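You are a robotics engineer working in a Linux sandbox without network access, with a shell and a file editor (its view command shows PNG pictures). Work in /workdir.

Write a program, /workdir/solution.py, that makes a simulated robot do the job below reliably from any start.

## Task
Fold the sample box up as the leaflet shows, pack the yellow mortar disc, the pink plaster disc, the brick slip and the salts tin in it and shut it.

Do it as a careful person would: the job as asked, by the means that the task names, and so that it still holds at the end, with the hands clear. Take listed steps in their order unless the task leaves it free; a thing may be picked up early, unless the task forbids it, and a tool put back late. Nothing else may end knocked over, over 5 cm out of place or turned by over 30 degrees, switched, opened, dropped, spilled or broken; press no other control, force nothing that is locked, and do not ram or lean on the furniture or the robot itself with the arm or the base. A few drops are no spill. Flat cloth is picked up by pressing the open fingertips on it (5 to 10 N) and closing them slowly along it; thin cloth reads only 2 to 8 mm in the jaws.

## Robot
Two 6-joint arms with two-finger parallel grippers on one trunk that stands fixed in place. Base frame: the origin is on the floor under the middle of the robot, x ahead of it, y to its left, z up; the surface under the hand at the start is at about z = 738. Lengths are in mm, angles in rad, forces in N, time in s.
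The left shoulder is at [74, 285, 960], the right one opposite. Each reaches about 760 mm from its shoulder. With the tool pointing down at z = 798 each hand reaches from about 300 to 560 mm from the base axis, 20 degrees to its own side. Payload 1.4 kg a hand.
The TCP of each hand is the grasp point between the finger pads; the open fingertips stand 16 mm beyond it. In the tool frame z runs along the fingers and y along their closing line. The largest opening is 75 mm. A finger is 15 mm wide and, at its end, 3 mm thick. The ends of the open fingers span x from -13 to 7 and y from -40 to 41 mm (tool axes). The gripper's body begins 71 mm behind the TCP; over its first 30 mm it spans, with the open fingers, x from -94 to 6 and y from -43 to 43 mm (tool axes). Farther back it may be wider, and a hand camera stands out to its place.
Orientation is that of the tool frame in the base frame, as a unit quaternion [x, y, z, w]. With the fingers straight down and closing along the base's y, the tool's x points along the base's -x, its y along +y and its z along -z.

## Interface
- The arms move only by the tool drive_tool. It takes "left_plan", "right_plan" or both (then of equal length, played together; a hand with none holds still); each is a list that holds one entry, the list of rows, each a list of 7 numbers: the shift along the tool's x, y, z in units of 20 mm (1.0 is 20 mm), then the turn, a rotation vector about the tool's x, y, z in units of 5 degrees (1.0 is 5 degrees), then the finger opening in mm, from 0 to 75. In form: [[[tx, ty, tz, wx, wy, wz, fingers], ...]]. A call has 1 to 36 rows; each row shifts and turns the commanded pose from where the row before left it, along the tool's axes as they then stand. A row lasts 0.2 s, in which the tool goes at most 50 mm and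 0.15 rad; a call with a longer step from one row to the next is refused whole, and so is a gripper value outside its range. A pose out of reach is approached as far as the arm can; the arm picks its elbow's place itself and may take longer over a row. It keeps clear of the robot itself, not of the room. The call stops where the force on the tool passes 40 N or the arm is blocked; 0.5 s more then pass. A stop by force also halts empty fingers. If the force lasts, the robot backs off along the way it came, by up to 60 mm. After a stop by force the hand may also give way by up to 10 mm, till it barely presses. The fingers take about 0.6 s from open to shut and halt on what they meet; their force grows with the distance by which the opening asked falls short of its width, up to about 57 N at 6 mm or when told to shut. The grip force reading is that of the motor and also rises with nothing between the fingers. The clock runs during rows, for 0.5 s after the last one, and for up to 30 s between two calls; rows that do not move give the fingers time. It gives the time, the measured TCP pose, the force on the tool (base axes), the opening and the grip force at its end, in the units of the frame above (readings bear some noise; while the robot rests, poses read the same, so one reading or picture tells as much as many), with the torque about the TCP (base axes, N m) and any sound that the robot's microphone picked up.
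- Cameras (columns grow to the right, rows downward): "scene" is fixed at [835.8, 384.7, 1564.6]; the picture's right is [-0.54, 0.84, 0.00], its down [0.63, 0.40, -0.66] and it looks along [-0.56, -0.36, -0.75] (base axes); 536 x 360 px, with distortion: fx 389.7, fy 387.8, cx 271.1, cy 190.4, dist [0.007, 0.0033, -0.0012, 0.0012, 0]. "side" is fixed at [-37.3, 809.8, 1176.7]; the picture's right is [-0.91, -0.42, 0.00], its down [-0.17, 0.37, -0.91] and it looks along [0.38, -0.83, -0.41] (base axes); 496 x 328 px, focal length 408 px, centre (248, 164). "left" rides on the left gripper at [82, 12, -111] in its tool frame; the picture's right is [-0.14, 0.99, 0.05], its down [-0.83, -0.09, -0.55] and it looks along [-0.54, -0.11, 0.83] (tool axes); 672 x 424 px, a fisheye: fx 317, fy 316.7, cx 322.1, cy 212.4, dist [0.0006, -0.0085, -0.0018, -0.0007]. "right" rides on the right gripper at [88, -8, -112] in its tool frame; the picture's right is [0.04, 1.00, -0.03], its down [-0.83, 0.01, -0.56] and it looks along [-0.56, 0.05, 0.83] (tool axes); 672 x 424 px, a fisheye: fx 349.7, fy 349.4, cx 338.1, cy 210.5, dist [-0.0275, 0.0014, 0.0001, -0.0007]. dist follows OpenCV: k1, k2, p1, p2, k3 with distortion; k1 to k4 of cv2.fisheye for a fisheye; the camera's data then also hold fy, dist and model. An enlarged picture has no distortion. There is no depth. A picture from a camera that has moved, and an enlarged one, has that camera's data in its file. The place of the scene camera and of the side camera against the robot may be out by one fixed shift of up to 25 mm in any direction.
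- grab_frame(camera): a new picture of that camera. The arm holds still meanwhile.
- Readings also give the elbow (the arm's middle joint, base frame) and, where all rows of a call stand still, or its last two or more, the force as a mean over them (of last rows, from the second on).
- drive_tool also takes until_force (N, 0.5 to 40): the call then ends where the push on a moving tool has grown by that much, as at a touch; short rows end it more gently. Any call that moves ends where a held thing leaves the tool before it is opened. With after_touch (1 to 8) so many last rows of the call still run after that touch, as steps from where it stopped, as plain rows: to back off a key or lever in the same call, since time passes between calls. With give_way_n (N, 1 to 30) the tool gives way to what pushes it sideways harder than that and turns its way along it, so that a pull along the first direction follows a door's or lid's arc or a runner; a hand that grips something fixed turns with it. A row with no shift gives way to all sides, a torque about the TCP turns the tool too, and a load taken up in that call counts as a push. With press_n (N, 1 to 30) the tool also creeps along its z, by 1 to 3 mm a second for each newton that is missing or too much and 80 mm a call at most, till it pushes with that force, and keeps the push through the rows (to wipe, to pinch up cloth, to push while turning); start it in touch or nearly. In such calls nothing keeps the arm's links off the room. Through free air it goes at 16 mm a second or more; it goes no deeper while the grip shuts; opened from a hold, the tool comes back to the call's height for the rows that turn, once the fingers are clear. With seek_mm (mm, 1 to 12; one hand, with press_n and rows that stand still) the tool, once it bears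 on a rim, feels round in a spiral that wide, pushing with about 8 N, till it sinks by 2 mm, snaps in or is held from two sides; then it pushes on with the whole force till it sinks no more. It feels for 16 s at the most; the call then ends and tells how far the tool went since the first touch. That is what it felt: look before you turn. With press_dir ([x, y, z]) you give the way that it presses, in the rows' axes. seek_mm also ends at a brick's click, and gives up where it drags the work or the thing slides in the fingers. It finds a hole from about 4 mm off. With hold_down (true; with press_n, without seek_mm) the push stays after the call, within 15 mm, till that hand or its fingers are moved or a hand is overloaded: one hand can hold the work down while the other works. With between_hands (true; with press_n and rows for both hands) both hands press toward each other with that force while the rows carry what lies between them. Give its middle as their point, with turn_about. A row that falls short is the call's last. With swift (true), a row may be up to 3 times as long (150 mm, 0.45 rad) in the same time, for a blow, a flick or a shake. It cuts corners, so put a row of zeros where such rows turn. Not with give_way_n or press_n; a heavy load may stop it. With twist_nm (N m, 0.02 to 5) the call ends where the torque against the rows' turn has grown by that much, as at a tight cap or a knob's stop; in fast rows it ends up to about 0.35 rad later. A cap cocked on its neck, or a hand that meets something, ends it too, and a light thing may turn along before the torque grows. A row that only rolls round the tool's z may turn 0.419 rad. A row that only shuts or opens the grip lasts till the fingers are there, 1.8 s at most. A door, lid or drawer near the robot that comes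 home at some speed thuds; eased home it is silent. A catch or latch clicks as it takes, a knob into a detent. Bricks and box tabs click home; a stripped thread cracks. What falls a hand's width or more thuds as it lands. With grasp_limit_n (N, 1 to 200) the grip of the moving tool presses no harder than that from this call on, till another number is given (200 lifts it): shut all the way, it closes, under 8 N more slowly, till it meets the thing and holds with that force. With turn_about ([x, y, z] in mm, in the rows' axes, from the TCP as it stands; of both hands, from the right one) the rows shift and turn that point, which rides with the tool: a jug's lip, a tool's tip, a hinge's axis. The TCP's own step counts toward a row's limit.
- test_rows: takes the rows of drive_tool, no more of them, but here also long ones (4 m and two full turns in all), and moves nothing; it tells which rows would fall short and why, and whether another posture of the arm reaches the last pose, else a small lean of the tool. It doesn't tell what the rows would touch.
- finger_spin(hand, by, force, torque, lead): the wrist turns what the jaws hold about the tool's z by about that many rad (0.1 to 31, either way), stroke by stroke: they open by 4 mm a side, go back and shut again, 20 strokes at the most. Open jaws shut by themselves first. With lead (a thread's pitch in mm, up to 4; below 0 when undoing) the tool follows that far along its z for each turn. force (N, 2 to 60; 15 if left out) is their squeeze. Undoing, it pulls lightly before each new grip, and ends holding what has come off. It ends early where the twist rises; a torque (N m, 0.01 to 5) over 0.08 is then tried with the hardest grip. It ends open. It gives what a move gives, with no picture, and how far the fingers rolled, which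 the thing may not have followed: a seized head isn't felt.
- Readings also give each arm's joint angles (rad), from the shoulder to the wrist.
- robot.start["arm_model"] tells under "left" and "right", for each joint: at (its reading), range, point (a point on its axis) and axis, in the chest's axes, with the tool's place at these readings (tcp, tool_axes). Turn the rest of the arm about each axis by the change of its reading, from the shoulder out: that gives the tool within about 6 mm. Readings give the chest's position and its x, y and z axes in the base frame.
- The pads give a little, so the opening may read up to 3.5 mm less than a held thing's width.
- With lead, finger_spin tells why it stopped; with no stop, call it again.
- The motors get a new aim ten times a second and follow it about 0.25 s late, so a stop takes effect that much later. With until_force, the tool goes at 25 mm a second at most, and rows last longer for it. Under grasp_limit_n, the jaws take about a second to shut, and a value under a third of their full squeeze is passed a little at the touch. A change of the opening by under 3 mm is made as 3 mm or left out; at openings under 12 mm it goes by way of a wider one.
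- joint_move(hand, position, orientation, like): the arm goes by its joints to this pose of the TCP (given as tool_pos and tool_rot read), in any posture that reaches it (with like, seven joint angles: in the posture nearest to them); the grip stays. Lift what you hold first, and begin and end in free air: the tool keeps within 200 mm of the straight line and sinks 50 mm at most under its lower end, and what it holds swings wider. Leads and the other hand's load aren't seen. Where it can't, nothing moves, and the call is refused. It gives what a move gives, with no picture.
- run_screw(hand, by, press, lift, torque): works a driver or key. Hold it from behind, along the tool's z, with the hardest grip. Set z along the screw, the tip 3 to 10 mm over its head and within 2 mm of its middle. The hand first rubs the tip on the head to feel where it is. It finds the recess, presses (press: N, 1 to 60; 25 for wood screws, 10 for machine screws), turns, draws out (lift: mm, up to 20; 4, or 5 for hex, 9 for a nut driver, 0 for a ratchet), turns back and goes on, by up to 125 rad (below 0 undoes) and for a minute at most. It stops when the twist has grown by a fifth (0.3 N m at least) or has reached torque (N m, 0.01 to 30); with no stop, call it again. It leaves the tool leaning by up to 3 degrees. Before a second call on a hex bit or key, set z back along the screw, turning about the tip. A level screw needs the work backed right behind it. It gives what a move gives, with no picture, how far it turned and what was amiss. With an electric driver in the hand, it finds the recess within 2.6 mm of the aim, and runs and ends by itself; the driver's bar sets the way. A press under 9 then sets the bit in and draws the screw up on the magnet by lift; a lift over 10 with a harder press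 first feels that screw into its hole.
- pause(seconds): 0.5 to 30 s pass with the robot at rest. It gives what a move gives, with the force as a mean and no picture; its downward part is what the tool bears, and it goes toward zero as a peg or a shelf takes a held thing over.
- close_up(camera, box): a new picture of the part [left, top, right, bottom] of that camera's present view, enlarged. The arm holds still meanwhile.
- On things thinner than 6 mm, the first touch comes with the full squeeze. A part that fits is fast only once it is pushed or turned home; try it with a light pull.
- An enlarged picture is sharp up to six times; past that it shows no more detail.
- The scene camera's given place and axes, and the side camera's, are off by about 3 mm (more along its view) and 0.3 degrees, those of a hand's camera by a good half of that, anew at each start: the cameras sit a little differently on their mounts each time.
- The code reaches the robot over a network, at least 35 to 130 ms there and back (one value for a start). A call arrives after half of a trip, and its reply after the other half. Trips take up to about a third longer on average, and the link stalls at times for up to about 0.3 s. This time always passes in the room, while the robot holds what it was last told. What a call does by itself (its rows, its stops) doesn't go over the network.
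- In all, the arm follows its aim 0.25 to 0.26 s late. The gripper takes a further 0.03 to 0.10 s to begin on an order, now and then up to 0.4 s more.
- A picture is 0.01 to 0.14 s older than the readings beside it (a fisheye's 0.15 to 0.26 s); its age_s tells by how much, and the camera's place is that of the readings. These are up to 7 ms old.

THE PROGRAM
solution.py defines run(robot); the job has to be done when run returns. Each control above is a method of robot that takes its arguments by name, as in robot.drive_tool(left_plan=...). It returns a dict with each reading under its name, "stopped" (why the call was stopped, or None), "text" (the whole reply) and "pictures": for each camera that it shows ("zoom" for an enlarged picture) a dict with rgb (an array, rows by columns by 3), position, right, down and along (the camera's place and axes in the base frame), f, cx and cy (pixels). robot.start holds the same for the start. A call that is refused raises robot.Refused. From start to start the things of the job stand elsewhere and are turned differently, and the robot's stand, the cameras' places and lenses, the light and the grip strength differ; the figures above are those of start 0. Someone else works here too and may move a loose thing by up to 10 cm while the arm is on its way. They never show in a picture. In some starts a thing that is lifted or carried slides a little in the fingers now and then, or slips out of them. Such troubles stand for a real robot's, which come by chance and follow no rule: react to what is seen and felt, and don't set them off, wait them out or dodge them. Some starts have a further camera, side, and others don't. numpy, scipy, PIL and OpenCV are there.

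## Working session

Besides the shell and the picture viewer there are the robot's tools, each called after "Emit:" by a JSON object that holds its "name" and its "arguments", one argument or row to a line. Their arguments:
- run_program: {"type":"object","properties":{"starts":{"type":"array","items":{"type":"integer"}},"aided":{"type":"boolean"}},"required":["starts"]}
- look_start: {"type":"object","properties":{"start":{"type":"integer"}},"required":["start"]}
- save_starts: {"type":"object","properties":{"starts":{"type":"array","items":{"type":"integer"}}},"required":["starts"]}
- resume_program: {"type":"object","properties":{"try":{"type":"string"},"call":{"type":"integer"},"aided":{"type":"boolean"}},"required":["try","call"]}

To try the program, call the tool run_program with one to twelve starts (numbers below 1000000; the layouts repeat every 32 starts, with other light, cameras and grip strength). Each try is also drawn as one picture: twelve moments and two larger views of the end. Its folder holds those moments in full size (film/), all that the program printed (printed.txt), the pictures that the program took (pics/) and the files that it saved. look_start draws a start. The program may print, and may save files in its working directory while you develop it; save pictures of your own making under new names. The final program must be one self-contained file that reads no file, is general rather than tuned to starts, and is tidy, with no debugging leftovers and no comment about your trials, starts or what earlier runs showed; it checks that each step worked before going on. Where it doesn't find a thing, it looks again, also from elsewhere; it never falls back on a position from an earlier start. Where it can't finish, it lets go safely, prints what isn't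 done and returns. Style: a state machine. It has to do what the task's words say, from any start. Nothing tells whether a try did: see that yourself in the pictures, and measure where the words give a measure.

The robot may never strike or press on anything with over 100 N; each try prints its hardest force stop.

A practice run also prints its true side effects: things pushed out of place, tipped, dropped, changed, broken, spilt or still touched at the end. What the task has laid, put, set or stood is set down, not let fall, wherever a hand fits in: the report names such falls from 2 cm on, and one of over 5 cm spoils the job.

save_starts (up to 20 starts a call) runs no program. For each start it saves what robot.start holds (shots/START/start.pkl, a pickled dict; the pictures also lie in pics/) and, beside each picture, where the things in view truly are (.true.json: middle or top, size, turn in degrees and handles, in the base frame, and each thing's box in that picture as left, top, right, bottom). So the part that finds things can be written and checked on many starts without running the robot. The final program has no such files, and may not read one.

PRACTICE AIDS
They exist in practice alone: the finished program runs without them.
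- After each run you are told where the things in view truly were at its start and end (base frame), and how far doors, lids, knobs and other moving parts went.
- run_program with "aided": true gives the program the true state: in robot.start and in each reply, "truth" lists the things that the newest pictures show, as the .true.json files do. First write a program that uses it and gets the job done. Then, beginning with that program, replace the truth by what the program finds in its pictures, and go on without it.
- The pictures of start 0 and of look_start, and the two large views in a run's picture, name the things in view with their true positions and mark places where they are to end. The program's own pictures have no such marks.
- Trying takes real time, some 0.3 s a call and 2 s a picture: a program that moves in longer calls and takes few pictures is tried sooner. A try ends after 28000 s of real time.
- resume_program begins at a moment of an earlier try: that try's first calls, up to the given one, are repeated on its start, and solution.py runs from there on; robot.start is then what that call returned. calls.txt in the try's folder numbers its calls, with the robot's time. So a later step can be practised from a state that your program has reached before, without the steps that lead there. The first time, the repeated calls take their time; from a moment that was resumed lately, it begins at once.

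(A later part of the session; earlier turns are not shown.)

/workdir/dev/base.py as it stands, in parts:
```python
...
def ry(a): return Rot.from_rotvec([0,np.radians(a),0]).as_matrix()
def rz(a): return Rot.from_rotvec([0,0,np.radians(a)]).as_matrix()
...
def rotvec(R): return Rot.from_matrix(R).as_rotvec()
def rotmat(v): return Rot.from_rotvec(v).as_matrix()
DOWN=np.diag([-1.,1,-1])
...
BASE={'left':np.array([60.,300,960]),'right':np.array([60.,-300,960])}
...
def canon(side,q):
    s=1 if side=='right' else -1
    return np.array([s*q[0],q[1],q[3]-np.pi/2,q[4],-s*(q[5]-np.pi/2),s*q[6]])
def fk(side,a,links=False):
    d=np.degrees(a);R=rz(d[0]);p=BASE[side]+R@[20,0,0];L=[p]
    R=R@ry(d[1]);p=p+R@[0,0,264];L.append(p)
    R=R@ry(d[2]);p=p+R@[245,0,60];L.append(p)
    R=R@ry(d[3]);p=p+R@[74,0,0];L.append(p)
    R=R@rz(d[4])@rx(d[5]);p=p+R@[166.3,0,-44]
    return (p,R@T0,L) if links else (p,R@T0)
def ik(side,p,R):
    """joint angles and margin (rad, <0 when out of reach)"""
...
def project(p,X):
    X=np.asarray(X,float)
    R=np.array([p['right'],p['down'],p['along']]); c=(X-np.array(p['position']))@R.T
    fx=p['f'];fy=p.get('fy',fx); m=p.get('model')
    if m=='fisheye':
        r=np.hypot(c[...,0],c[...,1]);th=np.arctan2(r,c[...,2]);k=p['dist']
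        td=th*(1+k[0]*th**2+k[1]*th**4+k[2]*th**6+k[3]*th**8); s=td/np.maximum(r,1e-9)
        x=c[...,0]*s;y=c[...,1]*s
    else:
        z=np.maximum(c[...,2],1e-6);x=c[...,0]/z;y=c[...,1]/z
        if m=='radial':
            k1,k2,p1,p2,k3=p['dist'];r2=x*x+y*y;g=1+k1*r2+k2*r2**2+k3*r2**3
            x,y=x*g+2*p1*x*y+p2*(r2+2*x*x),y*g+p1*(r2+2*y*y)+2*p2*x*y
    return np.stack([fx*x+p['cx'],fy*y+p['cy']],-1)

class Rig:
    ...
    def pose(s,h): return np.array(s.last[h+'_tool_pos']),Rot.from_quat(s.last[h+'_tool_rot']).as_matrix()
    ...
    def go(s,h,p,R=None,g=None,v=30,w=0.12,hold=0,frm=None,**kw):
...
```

View /workdir/dev/m.png

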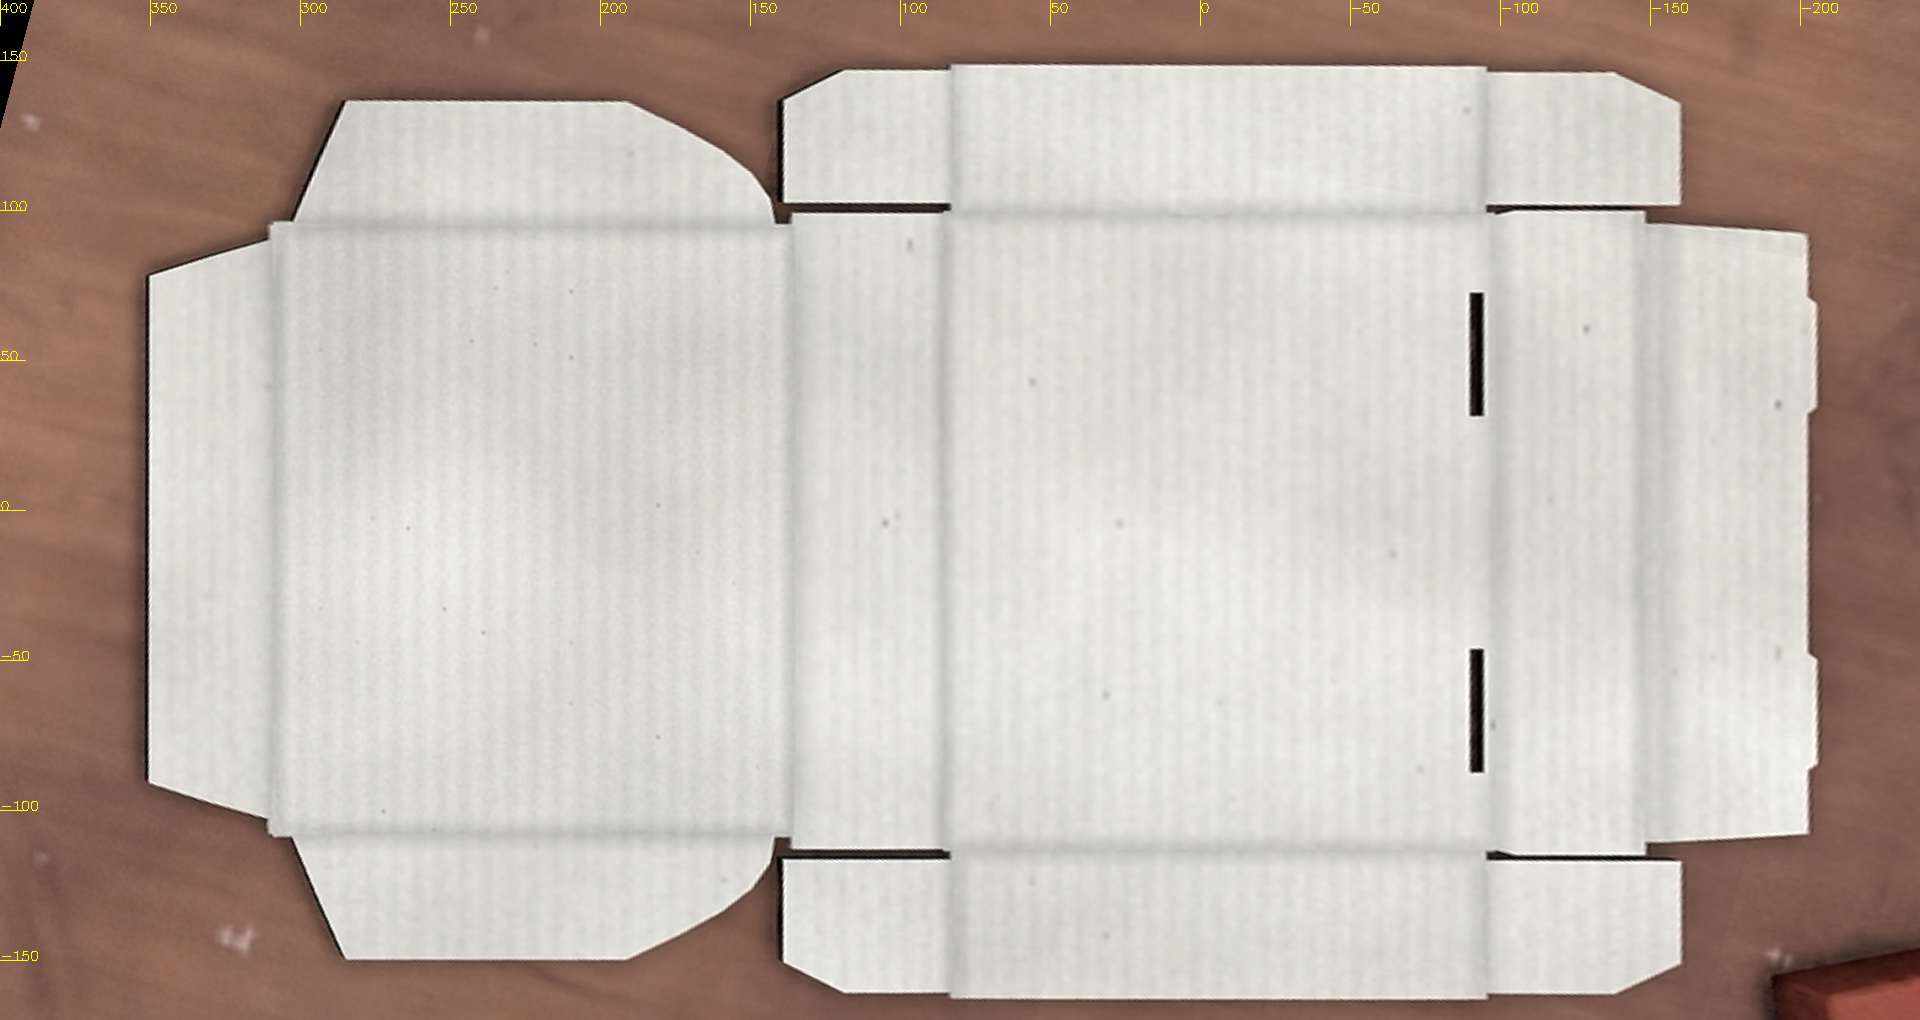

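View /workdir/dev/m2.png

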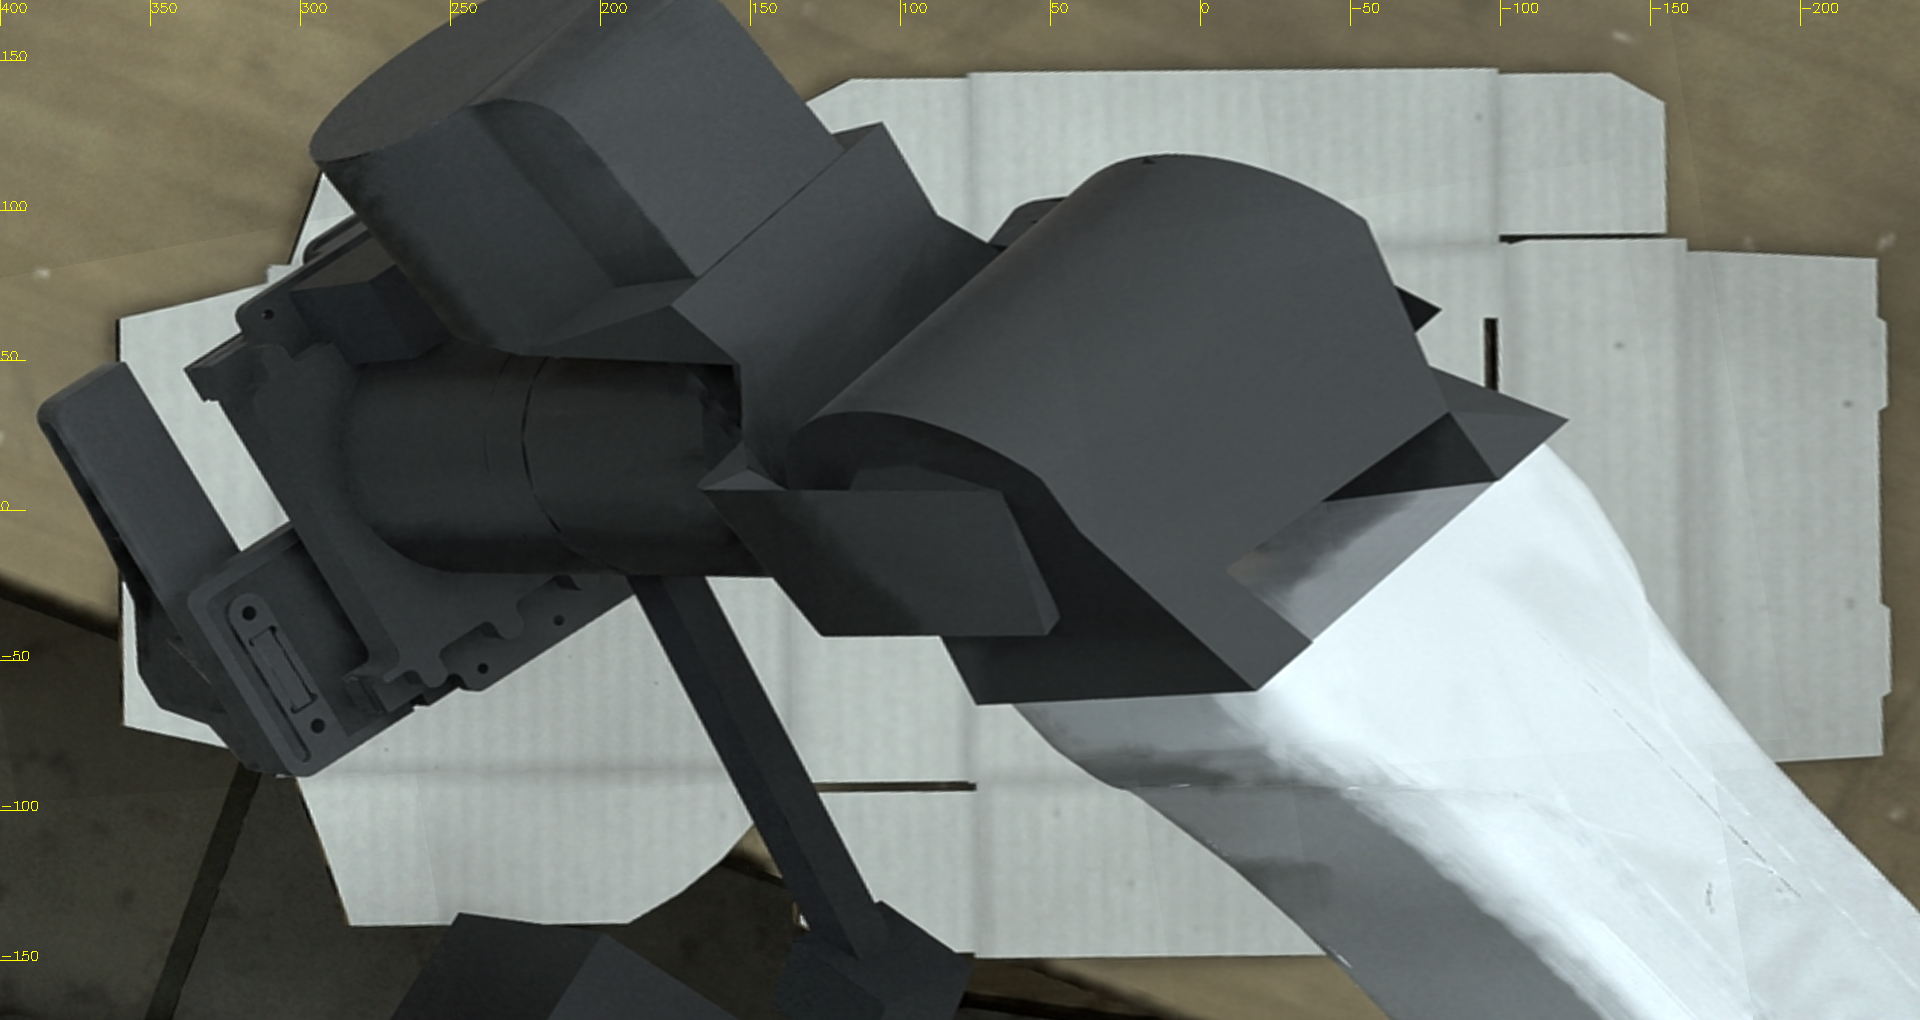

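View /workdir/dev/m3.png

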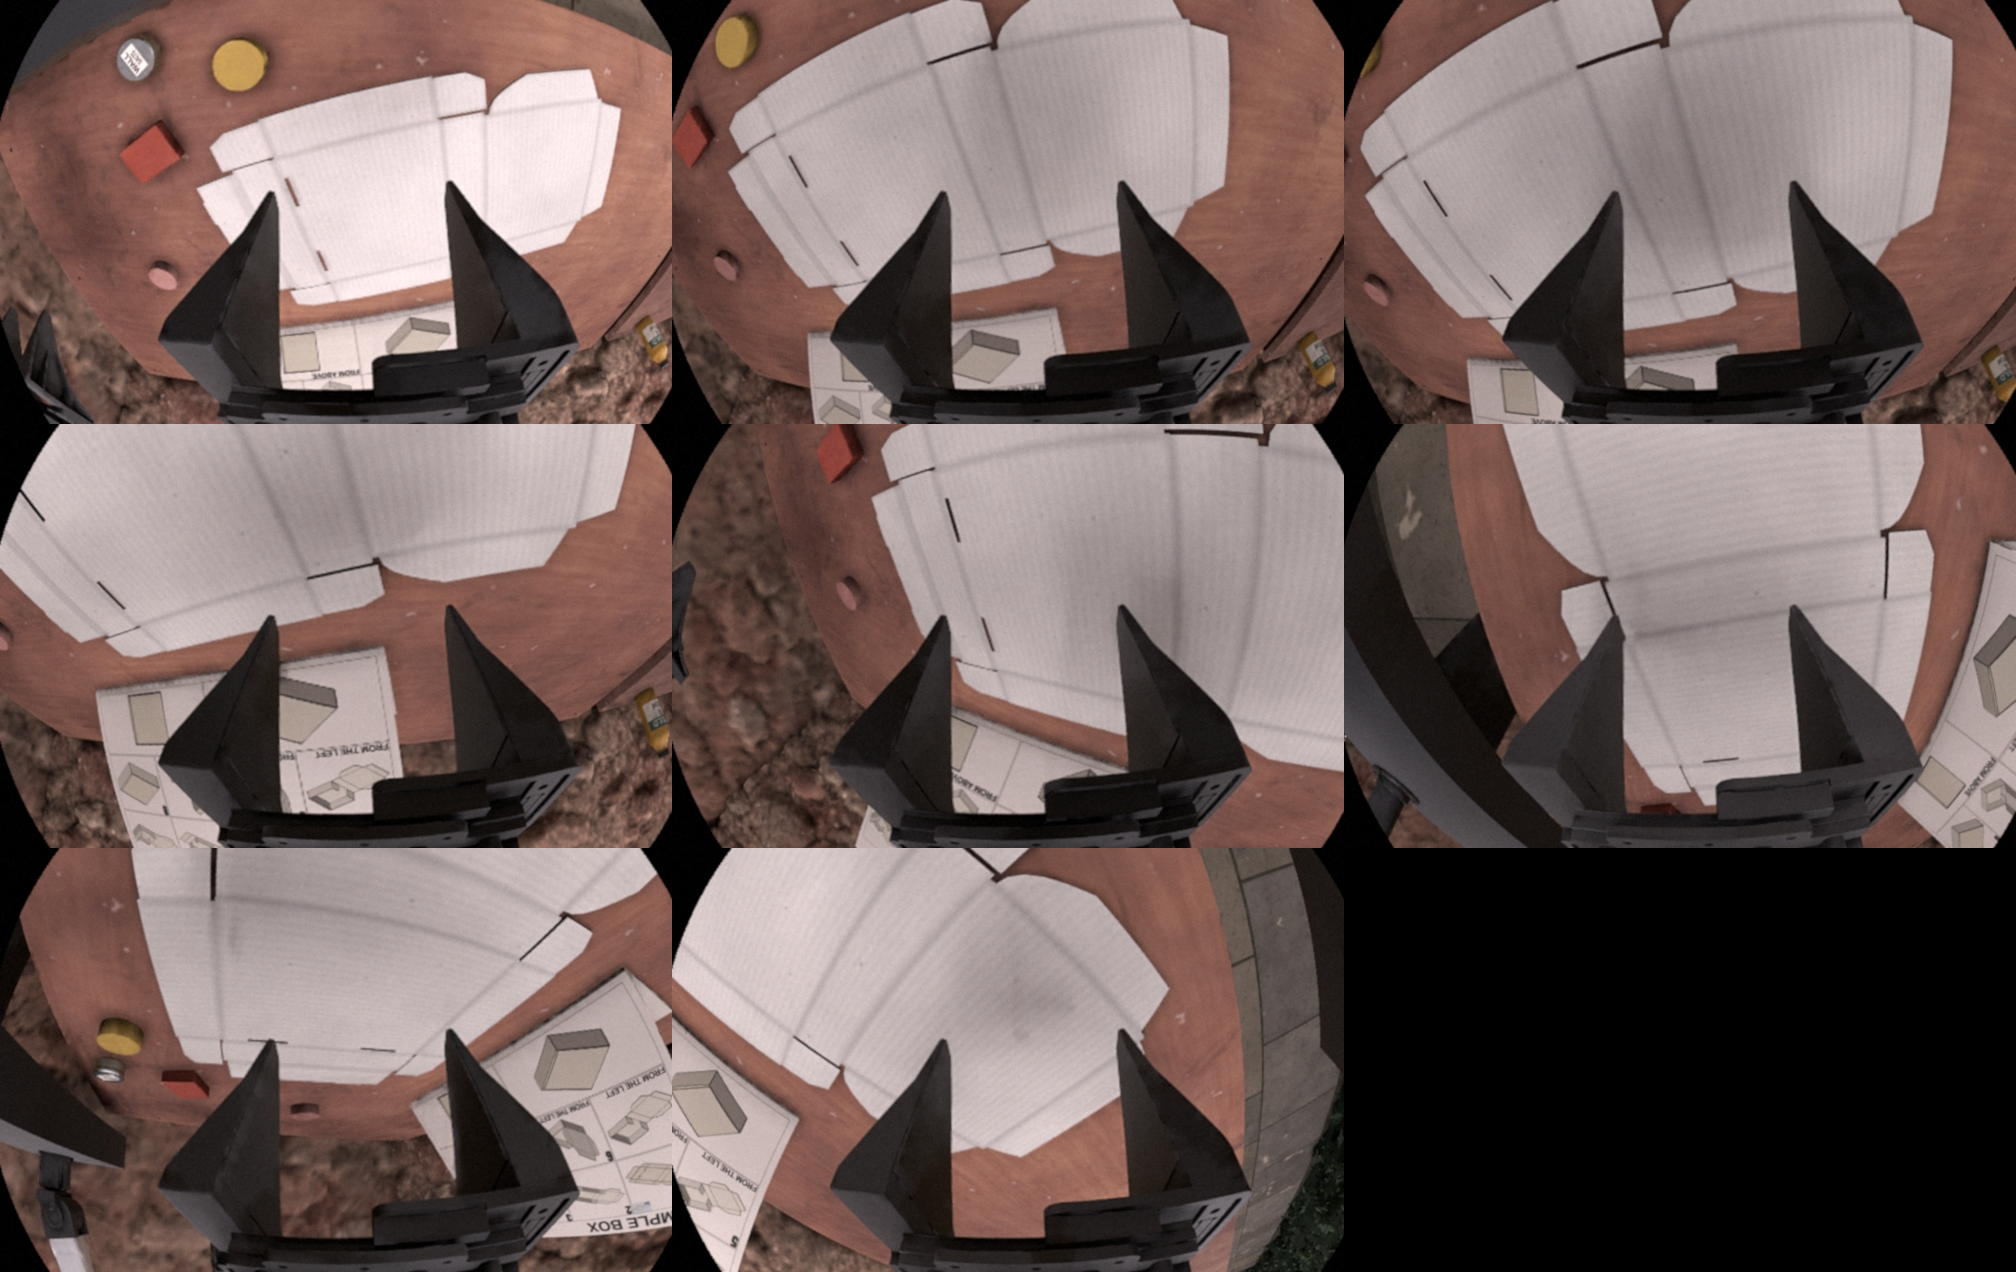

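```bash
cd /workdir && cat > dev/vis.py <<'E'
from scipy.ndimage import map_coordinates
from scipy.optimize import least_squares
def frame(R=np.eye(3),p=(0,0,0)):
    T=np.eye(4);T[:3,:3]=R;T[:3,3]=p;return T
def apply(T,X): return np.asarray(X,float)@T[:3,:3].T+T[:3,3]
inv=np.linalg.inv
def panels(W,D,H):
    a,b=W/2,D/2;P={}
    def sym(pts): return pts+[(-x,y) for x,y in pts[::-1]]
    P['floor']=(None,None,None,sym([(a,-b),(a,b)]),[])
    f=b+H;i=f+7;e=i+H-2.4;t=0.6*(a-8);tw=0.09*W;L=f+D-11;w=H-7.3
    P['front']=('floor',(0,-b),(-1,0),sym([(a,-b),(a+1,-f)]),[0,2])
    P['top']=('front',(0,-f),(-1,0),sym([(a-3,-f),(a-3.5,-i)]),[0,2])
    P['inner']=('top',(0,-i),(-1,0),sym([(a-3.5,-i),(a-6.5,-e),(t+tw+1,-e),(t+tw-1,-e-3),(t-tw+1,-e-3),(t-tw-1,-e)]),range(11))
    P['back']=('floor',(0,b),(1,0),sym([(a,b),(a,f)]),[0,2])
    P['lid']=('back',(0,f),(1,0),sym([(a-4,f),(a-4,L)]),[])
    P['flap']=('lid',(0,L),(1,0),sym([(a-9,L),(a-21,L+w+1)]),[0,1,2])
    fe=b-3.5+0.27*W+8;be=b+H+2.5 if H<52 else b+54.5
    for n,s in (('L',-1),('R',1)):
        m=lambda pts:[(s*x,y) for x,y in pts]
        P['side'+n]=('floor',(s*a,0),(0,-s),m([(a,3.5-b),(a+H,3.5-b),(a+H,b-3.5),(a,b-3.5)]),[1])
        for k,d,l in (('fear',-1,fe),('bear',1,be)):
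            P[k+n]=('side'+n,(0,d*(b-3.5)),(d,0),m([(a+3,d*(b-3.5)),(a+3,d*l),(a+H-11.5,d*l),(a+H-1.5,d*(l-20)),(a+H-1.5,d*(b-3.5))]),[0,1,2,3])
        P['wing'+n]=('lid',(s*(a-5),0),(0,-s),m([(a-5,f+5),(a-5+.2*w,f+6.5),(a-5+.43*w,f+13),(a-5+.6*w,f+23),(a-5+.8*w,f+37),(a-5+w,f+54),(a-5+w,L-23),(a-5,L-5.5)]),range(7))
    return P
def links(P,ang):
    T={}
    for n,(par,pv,ax,_,_) in P.items():
        if par is None: T[n]=np.eye(4);continue
        R=rotmat(np.radians(ang.get(n,0))*np.array([*ax,0.]));c=np.array([*pv,0.])
        T[n]=T[par]@frame(R,c-R@c)
    return T
def cam_frame(p): return frame(np.array([p['right'],p['down'],p['along']]).T,p['position'])
def with_frame(p,T):
    q=dict(p);q['right'],q['down'],q['along']=T[:3,:3].T;q['position']=T[:3,3];return q
def edge_points(P,T,eye,names=None,step=6):
    X=[];O=[];N=[]
    for n,(par,pv,ax,poly,free) in P.items():
        if names is not None and n not in names: continue
        poly=np.array(poly);e=apply(inv(T[n]),eye);z=1.5*np.sign(e[2])
        area=np.sum(poly[:,0]*np.roll(poly[:,1],-1)-poly[:,1]*np.roll(poly[:,0],-1))
        for k in free:
            A,B=poly[k],poly[(k+1)%len(poly)];l=np.linalg.norm(B-A);m=int(l/step)
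            o=np.array([(B-A)[1],-(B-A)[0]])/l*np.sign(area)
            for j in range(m):
                q=A+(B-A)*(j+.5)/m;X.append(apply(T[n],[*q,z]));O.append(np.stack([T[n][:3,:3]@[*o,0],T[n][:3,:3]@[*(B-A)/l,0]]));N.append(n)
    X=np.array(X);O=np.array(O);N=np.array(N);vis=np.ones(len(X),bool)
    for n,(par,pv,ax,poly,free) in P.items():
        Ti=inv(T[n]);e=apply(Ti,eye);Y=apply(Ti,X)
        cr=(Y[:,2]*e[2]<0)&(np.abs(Y[:,2])>1.6)
        for k in np.nonzero(cr&vis)[0]:
            q=Y[k]+(e-Y[k])*Y[k,2]/(Y[k,2]-e[2])
            if cv2.pointPolygonTest(np.array(poly,np.float32),(float(q[0]),float(q[1])),True)>-3: vis[k]=False
    return X[vis],O[vis],N[vis]
def match_edges(p,X,O,rng):
    if 'lb' not in p: p['lb']=cv2.GaussianBlur(p['rgb'][...,2].astype(np.float32),(0,0),0.7)
    B=p['lb'];h,w=B.shape
    u=project(p,X);t=project(p,X+O[:,1]*.5)-u;t/=np.linalg.norm(t,axis=1,keepdims=True)+1e-9
    n=np.stack([t[:,1],-t[:,0]],1);n*=np.sign(np.sum(n*(project(p,X+O[:,0]*.5)-u),1))[:,None]
    s=np.arange(-rng-2,rng+2.01,.5);Q=u[:,None]+s[None,:,None]*n[:,None]
    I=map_coordinates(B,[Q[...,1],Q[...,0]],order=1,mode='nearest')
    white=np.percentile(B,90)
    G=(I[:,2:-6]-I[:,6:-2]);G=G*(I[:,:-8]>.5*white);ss=s[4:-4]
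    k=np.argmax(G*np.exp(-.5*(ss/rng)**2),1);r=np.arange(len(u));k=np.clip(k,1,len(ss)-2)
    g0,g1,g2=G[r,k-1],G[r,k],G[r,k+1];d=ss[k]+.5*np.clip(.5*(g0-g2)/np.minimum(g0-2*g1+g2,-1e-6),-1,1)
    m=u+d[:,None]*n
    c=(X-p['position']);cs=c@p['along']/np.linalg.norm(c,axis=1)
    inside=(u[:,0]>4)&(u[:,0]<w-5)&(u[:,1]>4)&(u[:,1]<h-5)&(cs>.52)
    if 'dark' not in p:
        p['dark']=cv2.dilate(cv2.morphologyEx((p['rgb'].max(2)<.36*white).astype(np.uint8),cv2.MORPH_OPEN,np.ones((7,7))),np.ones((9,9)))
    mi=np.clip(m,0,[w-1,h-1]).astype(int);inside&=p['dark'][mi[:,1],mi[:,0]]==0
    return m,n,inside&(g1>.1*white),inside
def fit_cam(p,Tb,P,ang={},names=None,pivot=None,ranges=(30,20,12,8,5,3,3),prior=(8,4)):
    """true camera frame given the box frame"""
    T={n:Tb@t for n,t in links(P,ang).items()};C0=cam_frame(p);x=np.zeros(6)
    pv=C0[:3,3] if pivot is None else np.array(pivot)
    def corr(x): R=rotmat(np.radians(x[3:]));return frame(R,pv-R@pv+x[:3])
    match_edges(p,np.zeros((1,3)),np.ones((1,2,3)),3)
    for rng in ranges:
        q=with_frame(p,corr(x)@C0);X,O,N=edge_points(P,T,q['position'],names)
        m,n,ok,ins=match_edges(q,X,O,rng)
        f=lambda x:np.r_[np.sum((project(with_frame(p,corr(x)@C0),X[ok])-m[ok])*n[ok],1),x[:3]/prior[0],x[3:]/prior[1]]
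        x=least_squares(f,x,loss='cauchy',f_scale=max(.7,rng/5)).x
    r=f(x)[:-6]
    return x,corr(x),(int((abs(r)<1).sum()),int(ins.sum()),round(float(np.median(abs(r))),2) if len(r) else 9)
def draw(p,Tb,P,ang={},col=(0,255,0),im=None):
    im=p['rgb'].copy() if im is None else im
    for n,t in links(P,ang).items():
        poly=np.array(P[n][3]);poly=np.vstack([poly,poly[:1]]);pts=np.vstack([np.linspace(A,B,8) for A,B in zip(poly[:-1],poly[1:])])
        X=apply(Tb@t,np.c_[pts,np.full(len(pts),1.5)])
        cv2.polylines(im,[np.clip(project(p,X)*16,-1e6,1e6).astype(np.int32)],False,col,1,cv2.LINE_AA,4)
    return im
NAMES={'left side':'sideL','right side':'sideR','left front ear':'fearL','right front ear':'fearR','left back ear':'bearL','right back ear':'bearR','front wall':'front','wall top':'top','inner wall':'inner','back wall':'back','lid':'lid','lid flap':'flap','left lid wing':'wingL','right lid wing':'wingR'}
def true_angles(tr): return {NAMES[t['name'][11:]]:t['now'] for t in tr if t['name'][11:] in NAMES}
E
cat dev/base.py dev/vis.py > dev/lib.py; python3 - <<'E'
import sys; sys.path.insert(0,'/workdir/dev')
from lib import *
np.set_printoptions(precision=1,suppress=True,linewidth=200)
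ims=[]
for s,H in ((20,48.4),(28,58.2)):
    o=pickle.load(open(f'/workdir/runs/005_start{s}/out.pkl','rb'));b=o['b'];Tb=frame(rz(b['yaw']),b['centre']);P=panels(*b['size'][:2],H)
    for h,p,r in o['h']:
        x,E,q=fit_cam(p,Tb,P,pivot=r[h+'_tool_pos'])
        R=Rot.from_quat(r[h+'_tool_rot']).as_matrix()
        print(s,h,x,'tool',R.T@x[:3],R.T@x[3:],q,np.degrees(canon(h,r[h+'_joint angles'])))
        ims.append(draw(with_frame(p,E@cam_frame(p)),Tb,P))
cv2.imwrite('/workdir/dev/m.png',np.vstack([np.hstack([ims[j] for j in i]) for i in ((0,3,7),(12,15,19))])[...,::-1])
E
```

```text
20 left [ 0.1 -0.5 -2.2  4.3  1.2 -2.5] tool [-0.1 -0.5  2.2] [-4.3  1.2  2.5] (255, 263, 0.23) [-15.5  23.9   3.5  62.9  -0.1 -15.6]
20 left [ 0.2  0.2 -1.8  4.3  1.2 -2.4] tool [-0.2  0.2  1.8] [-4.2  1.2  2.4] (227, 232, 0.22) [-15.5  29.6  11.1  48.5  -0.2 -15.6]
20 left [-1.4 -2.2 -4.8  4.6  1.5 -1.1] tool [ 2.9 -2.1  4.1] [-4.   1.5  2.6] (154, 155, 0.2) [-14.1  30.9   4.9  35.4   3.8 -13.3]
20 left [ 0.9 -0.4 -9.8  4.4  0.  -1.1] tool [-0.8  5.3  8.3] [-4.4  0.7  1. ] (142, 152, 0.18) [-15.   32.3   9.6  37.  -33.  -18.1]
20 left [ 2.6  2.4 -1.4  3.8  0.6 -2.3] tool [2.4 2.7 1.4] [0.6 3.8 2.2] (166, 168, 0.21) [-22.9  28.   10.8  52.2  -0.5  66.5]
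20 left [ 1.4 -0.4 -9.4  4.5  0.1 -0.6] tool [4.4 1.1 8.4] [-1.4  4.   1.7] (196, 204, 0.19) [-17.8  14.6  33.1  16.2 -22.4  37.5]
20 left [-0.8 -2.9 -4.1  3.4  2.2 -2.5] tool [ 2.9 -0.8  4.1] [-3.7 -1.8  2.5] (134, 135, 0.23) [ -2.6  15.3  27.6  46.6  -0.3 -61.9]
20 right [ 1.6  2.7 -2.5 -1.  -2.7 -2.6] tool [-1.6  2.7  2.6] [ 1.  -2.8  2.5] (209, 212, 0.28) [ 42.9  60.9 -59.9  88.5   0.7  42.8]
20 right [ 1.1  2.7 -2.3 -1.  -2.7 -2.7] tool [-1.5  2.4  2.4] [ 1.4 -2.5  2.6] (213, 213, 0.13) [ 44.4  64.7 -63.4  87.8   0.6  35.5]
20 right [-1.3  1.6  0.7  0.8 -1.6 -3.1] tool [ 0.1  2.  -0.8] [ 1.4 -1.8  2.7] (217, 217, 0.19) [ 47.4  30.9  -4.4  35.8 -10.9  20.7]
20 right [-0.4  1.4  0.2 -0.3 -0.8 -3.2] tool [1.1 0.9 0.3] [-0.1 -2.5  2.1] (187, 190, 0.29) [37.3 23.1 15.3 18.1  9.3 75.2]
20 right [-1.4  2.7 -1.2 -1.  -2.3 -2.9] tool [-0.6  2.8  1.5] [ 2.5 -1.3  2.6] (226, 226, 0.22) [ 43.7  63.3 -66.   87.9   4.7   2.2]
28 left [ 1.3 -2.9 -2.3 -0.  -1.6  5. ] tool [-1.3 -2.9  2.3] [ 0.  -1.6 -5. ] (201, 209, 0.27) [-15.1  24.3   2.8  63.3   0.  -15. ]
28 left [ 1.3 -2.2 -1.5 -0.2 -1.6  5. ] tool [-1.3 -2.2  1.6] [ 0.1 -1.6 -5. ] (176, 187, 0.27) [-15.2  29.7  10.7  48.8   0.  -15.2]
28 left [-0.2 -5.3 -0.  -1.8 -1.4  4.3] tool [ 0.2 -5.3  0. ] [ 0.3 -1.5 -4.7] (148, 148, 0.16) [-14.1  30.6   4.4  36.    4.1 -13.7]
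28 left [-0.7  2.   4.  -0.3  1.6  4.1] tool [ 0.6 -0.6 -4.4] [ 0.2 -1.1 -4.3] (103, 110, 0.17) [-14.6  32.3   9.3  37.6 -33.4 -17.7]
28 left [-4.2  0.8 -1.3 -0.1 -1.4  4.9] tool [ 0.9 -4.2  1.3] [-1.4 -0.3 -4.9] (140, 142, 0.23) [-22.6  27.9  11.   52.   -0.6  66.6]
28 left [-5.  -1.9  1.1 -1.3  1.   4. ] tool [ 0.  -5.3 -1.3] [-1.1 -0.6 -4.2] (116, 123, 0.31) [-17.7  14.4  33.3  16.3 -22.4  37.5]
28 left [ 6.8 -1.1 -0.1  0.  -1.4  4.7] tool [-2.5 -6.4  0.1] [ 1.2 -0.8 -4.7] (243, 246, 0.23) [ -2.5  15.2  27.7  46.8  -0.2 -61.8]
28 right [ 1.  -1.1 -6.   1.6  0.7 -2.3] tool [-0.9 -1.2  6. ] [-1.6  0.7  2.3] (196, 201, 0.25) [ 43.3  60.  -59.4  87.9  -0.4  43.3]
28 right [ 1.2 -1.8 -6.9  1.5  0.8 -2.3] tool [-0.7 -2.   6.9] [-1.6  0.5  2.4] (222, 231, 0.27) [ 44.9  65.1 -65.3  88.7  -0.2  35.8]
28 right [-0.9 -2.2 -6.9  1.8  1.3 -0.8] tool [ 4.9 -1.7  5.2] [-1.5  0.4  1.7] (238, 257, 0.28) [ 47.7  30.2  -3.8  35.7 -10.9  20.9]
28 right [-4.  -2.8 -1.7  1.6  1.2 -0.3] tool [ 1.7 -4.8 -1.2] [-0.6  1.4  1.3] (133, 141, 0.2) [37.6 22.8 15.6 18.2  9.2 75.6]
28 right [ 1.1 -0.8 -6.6  1.7  1.2 -2. ] tool [ 0.3 -1.9  6.5] [-1.8 -0.4  2.2] (252, 259, 0.22) [ 44.   63.2 -67.   87.8   4.8   2.5]
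```

View /workdir/dev/m.png

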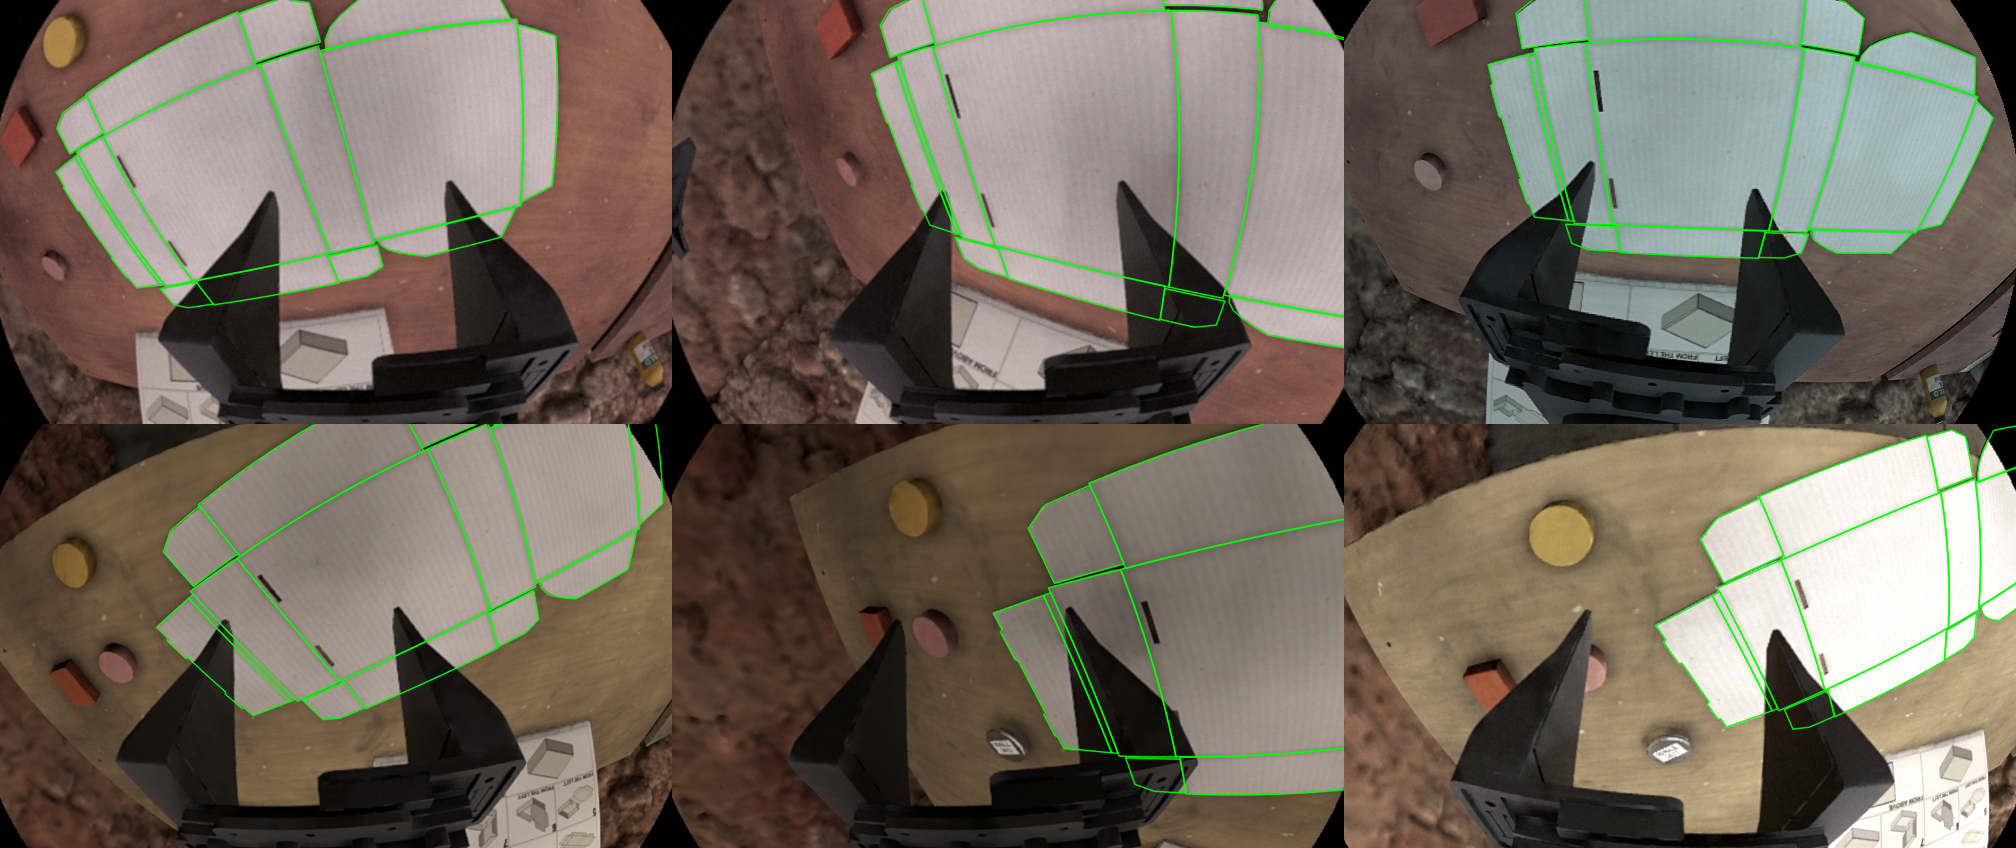

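```bash
cd /workdir && python3 - <<'E'
import sys; sys.path.insert(0,'/workdir/dev')
from lib import *
np.set_printoptions(precision=2,suppress=True,linewidth=200)
for s,H in ((20,48.4),(28,58.2)):
    o=pickle.load(open(f'/workdir/runs/005_start{s}/out.pkl','rb'));b=o['b'];Tb=frame(rz(b['yaw']),b['centre']);P=panels(*b['size'][:2],H)
    D=[]
    for h,p,r in o['h']:
        x,E,q=fit_cam(p,Tb,P,pivot=r[h+'_tool_pos'])
        R=Rot.from_quat(r[h+'_tool_rot']).as_matrix()
        D.append((h,canon(h,r[h+'_joint angles']),E@frame(R,r[h+'_tool_pos'])))
    for h in BASE:
      for mode in range(3):
        def f(x):
            o=[]
            for hh,a,T in D:
                if hh!=h: continue
                p,R=fk(h,a+np.radians(x[:6]))
                if mode>=1: p=p+R@x[6:9]
                if mode>=2: p=p+x[9:12]
                o+=[p-T[:3,3],3*np.degrees(rotvec(R@T[:3,:3].T))]
            return np.r_[np.concatenate(o),x*.02]
        r=least_squares(f,np.zeros(12));e=r.fun[:-12].reshape(-1,6)
        print(s,h,mode,r.x,'rms',np.sqrt((e**2).mean(0))/[1,1,1,3,3,3])
E
```

```text
20 left 0 [-1.69  2.25 -2.42  2.34  3.62  0.61  0.    0.    0.    0.    0.    0.  ] rms [1.1  2.46 1.54 0.36 0.39 0.19]
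20 left 1 [-1.5   2.61 -2.91  2.45  3.63  0.85  2.43 -1.7  -0.48  0.    0.    0.  ] rms [1.49 1.48 1.44 0.33 0.33 0.2 ]
20 left 2 [ -0.29   0.28  -0.57   2.54   3.61   2.01   1.17  -2.33  -2.01   6.55 -10.28  -6.38] rms [0.22 1.03 1.01 0.24 0.09 0.16]
20 right 0 [ 0.89 -0.88  1.73 -1.69 -2.66  3.4   0.    0.    0.    0.    0.    0.  ] rms [0.8  0.64 0.66 0.31 0.24 0.15]
20 right 1 [ 0.75 -1.45  2.17 -1.72 -2.62  3.26  0.77  1.15  2.83  0.    0.    0.  ] rms [0.51 0.55 0.7  0.27 0.19 0.15]
20 right 2 [ 0.45 -0.97  1.87 -1.96 -2.56  2.98 -0.06  1.28  3.11 -3.86  0.29  2.48] rms [0.47 0.38 0.19 0.24 0.21 0.15]
28 left 0 [ 0.04 -1.13  1.73 -2.07  0.2  -4.84  0.    0.    0.    0.    0.    0.  ] rms [1.66 1.9  1.23 0.15 0.09 0.15]
28 left 1 [ 0.17 -0.73  2.01 -2.71  0.21 -4.65 -0.17 -1.75 -3.53  0.    0.    0.  ] rms [0.99 1.79 1.06 0.12 0.13 0.14]
28 left 2 [-0.28 -0.11  0.51 -1.91  0.24 -5.09  0.17 -1.53 -3.53 -3.29  3.95 -2.23] rms [0.4  1.76 1.1  0.16 0.07 0.13]
28 right 0 [-0.84 -0.36  2.19 -1.81  1.82  1.13  0.    0.    0.    0.    0.    0.  ] rms [1.11 1.82 1.66 0.24 0.36 0.33]
28 right 1 [-0.81  0.19  1.34 -1.83  1.83  1.23  2.93 -2.47 -0.9   0.    0.    0.  ] rms [0.85 1.2  1.37 0.15 0.18 0.32]
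28 right 2 [-0.86  0.83  1.6  -2.78  1.83  1.19  1.51 -1.76  2.72 -3.82 -2.93  8.98] rms [0.7  0.8  0.69 0.16 0.16 0.32]
```

```bash
cd /workdir && cat > dev/e3.py <<'E'
def run(robot):
    g=Rig(robot);rng=np.random.default_rng(0);L=[]
    import io,contextlib
    for h,c in (('left',[400,250,900]),('right',[380,-250,900])):
        a0=ik(h,np.array(c),ry(-25)@DOWN)[0];a=a0.copy();prev=ik(h,*g.cmd[h])[0]
        for i in range(60):
            if i%6==0: a=a0+rng.uniform(-1,1,6)*[.3,.12,.12,.3,.4,.6]
            else: a=a+np.radians(rng.uniform(-1,1,6))*(3 if i%6<3 else .8)
            with contextlib.redirect_stdout(io.StringIO()): g.go(h,*fk(h,a),v=20,hold=1)
            L.append((h,prev.copy(),a.copy(),ik(h,*g.pose(h))[0],canon(h,g.last[h+'_joint angles']),g.last[h+'_wrist_force'],g.last[h+'_torque']));prev=a.copy()
    pickle.dump(L,open('out.pkl','wb'))
E
cat dev/base.py dev/e3.py > solution.py
```

```text
(no output)
```

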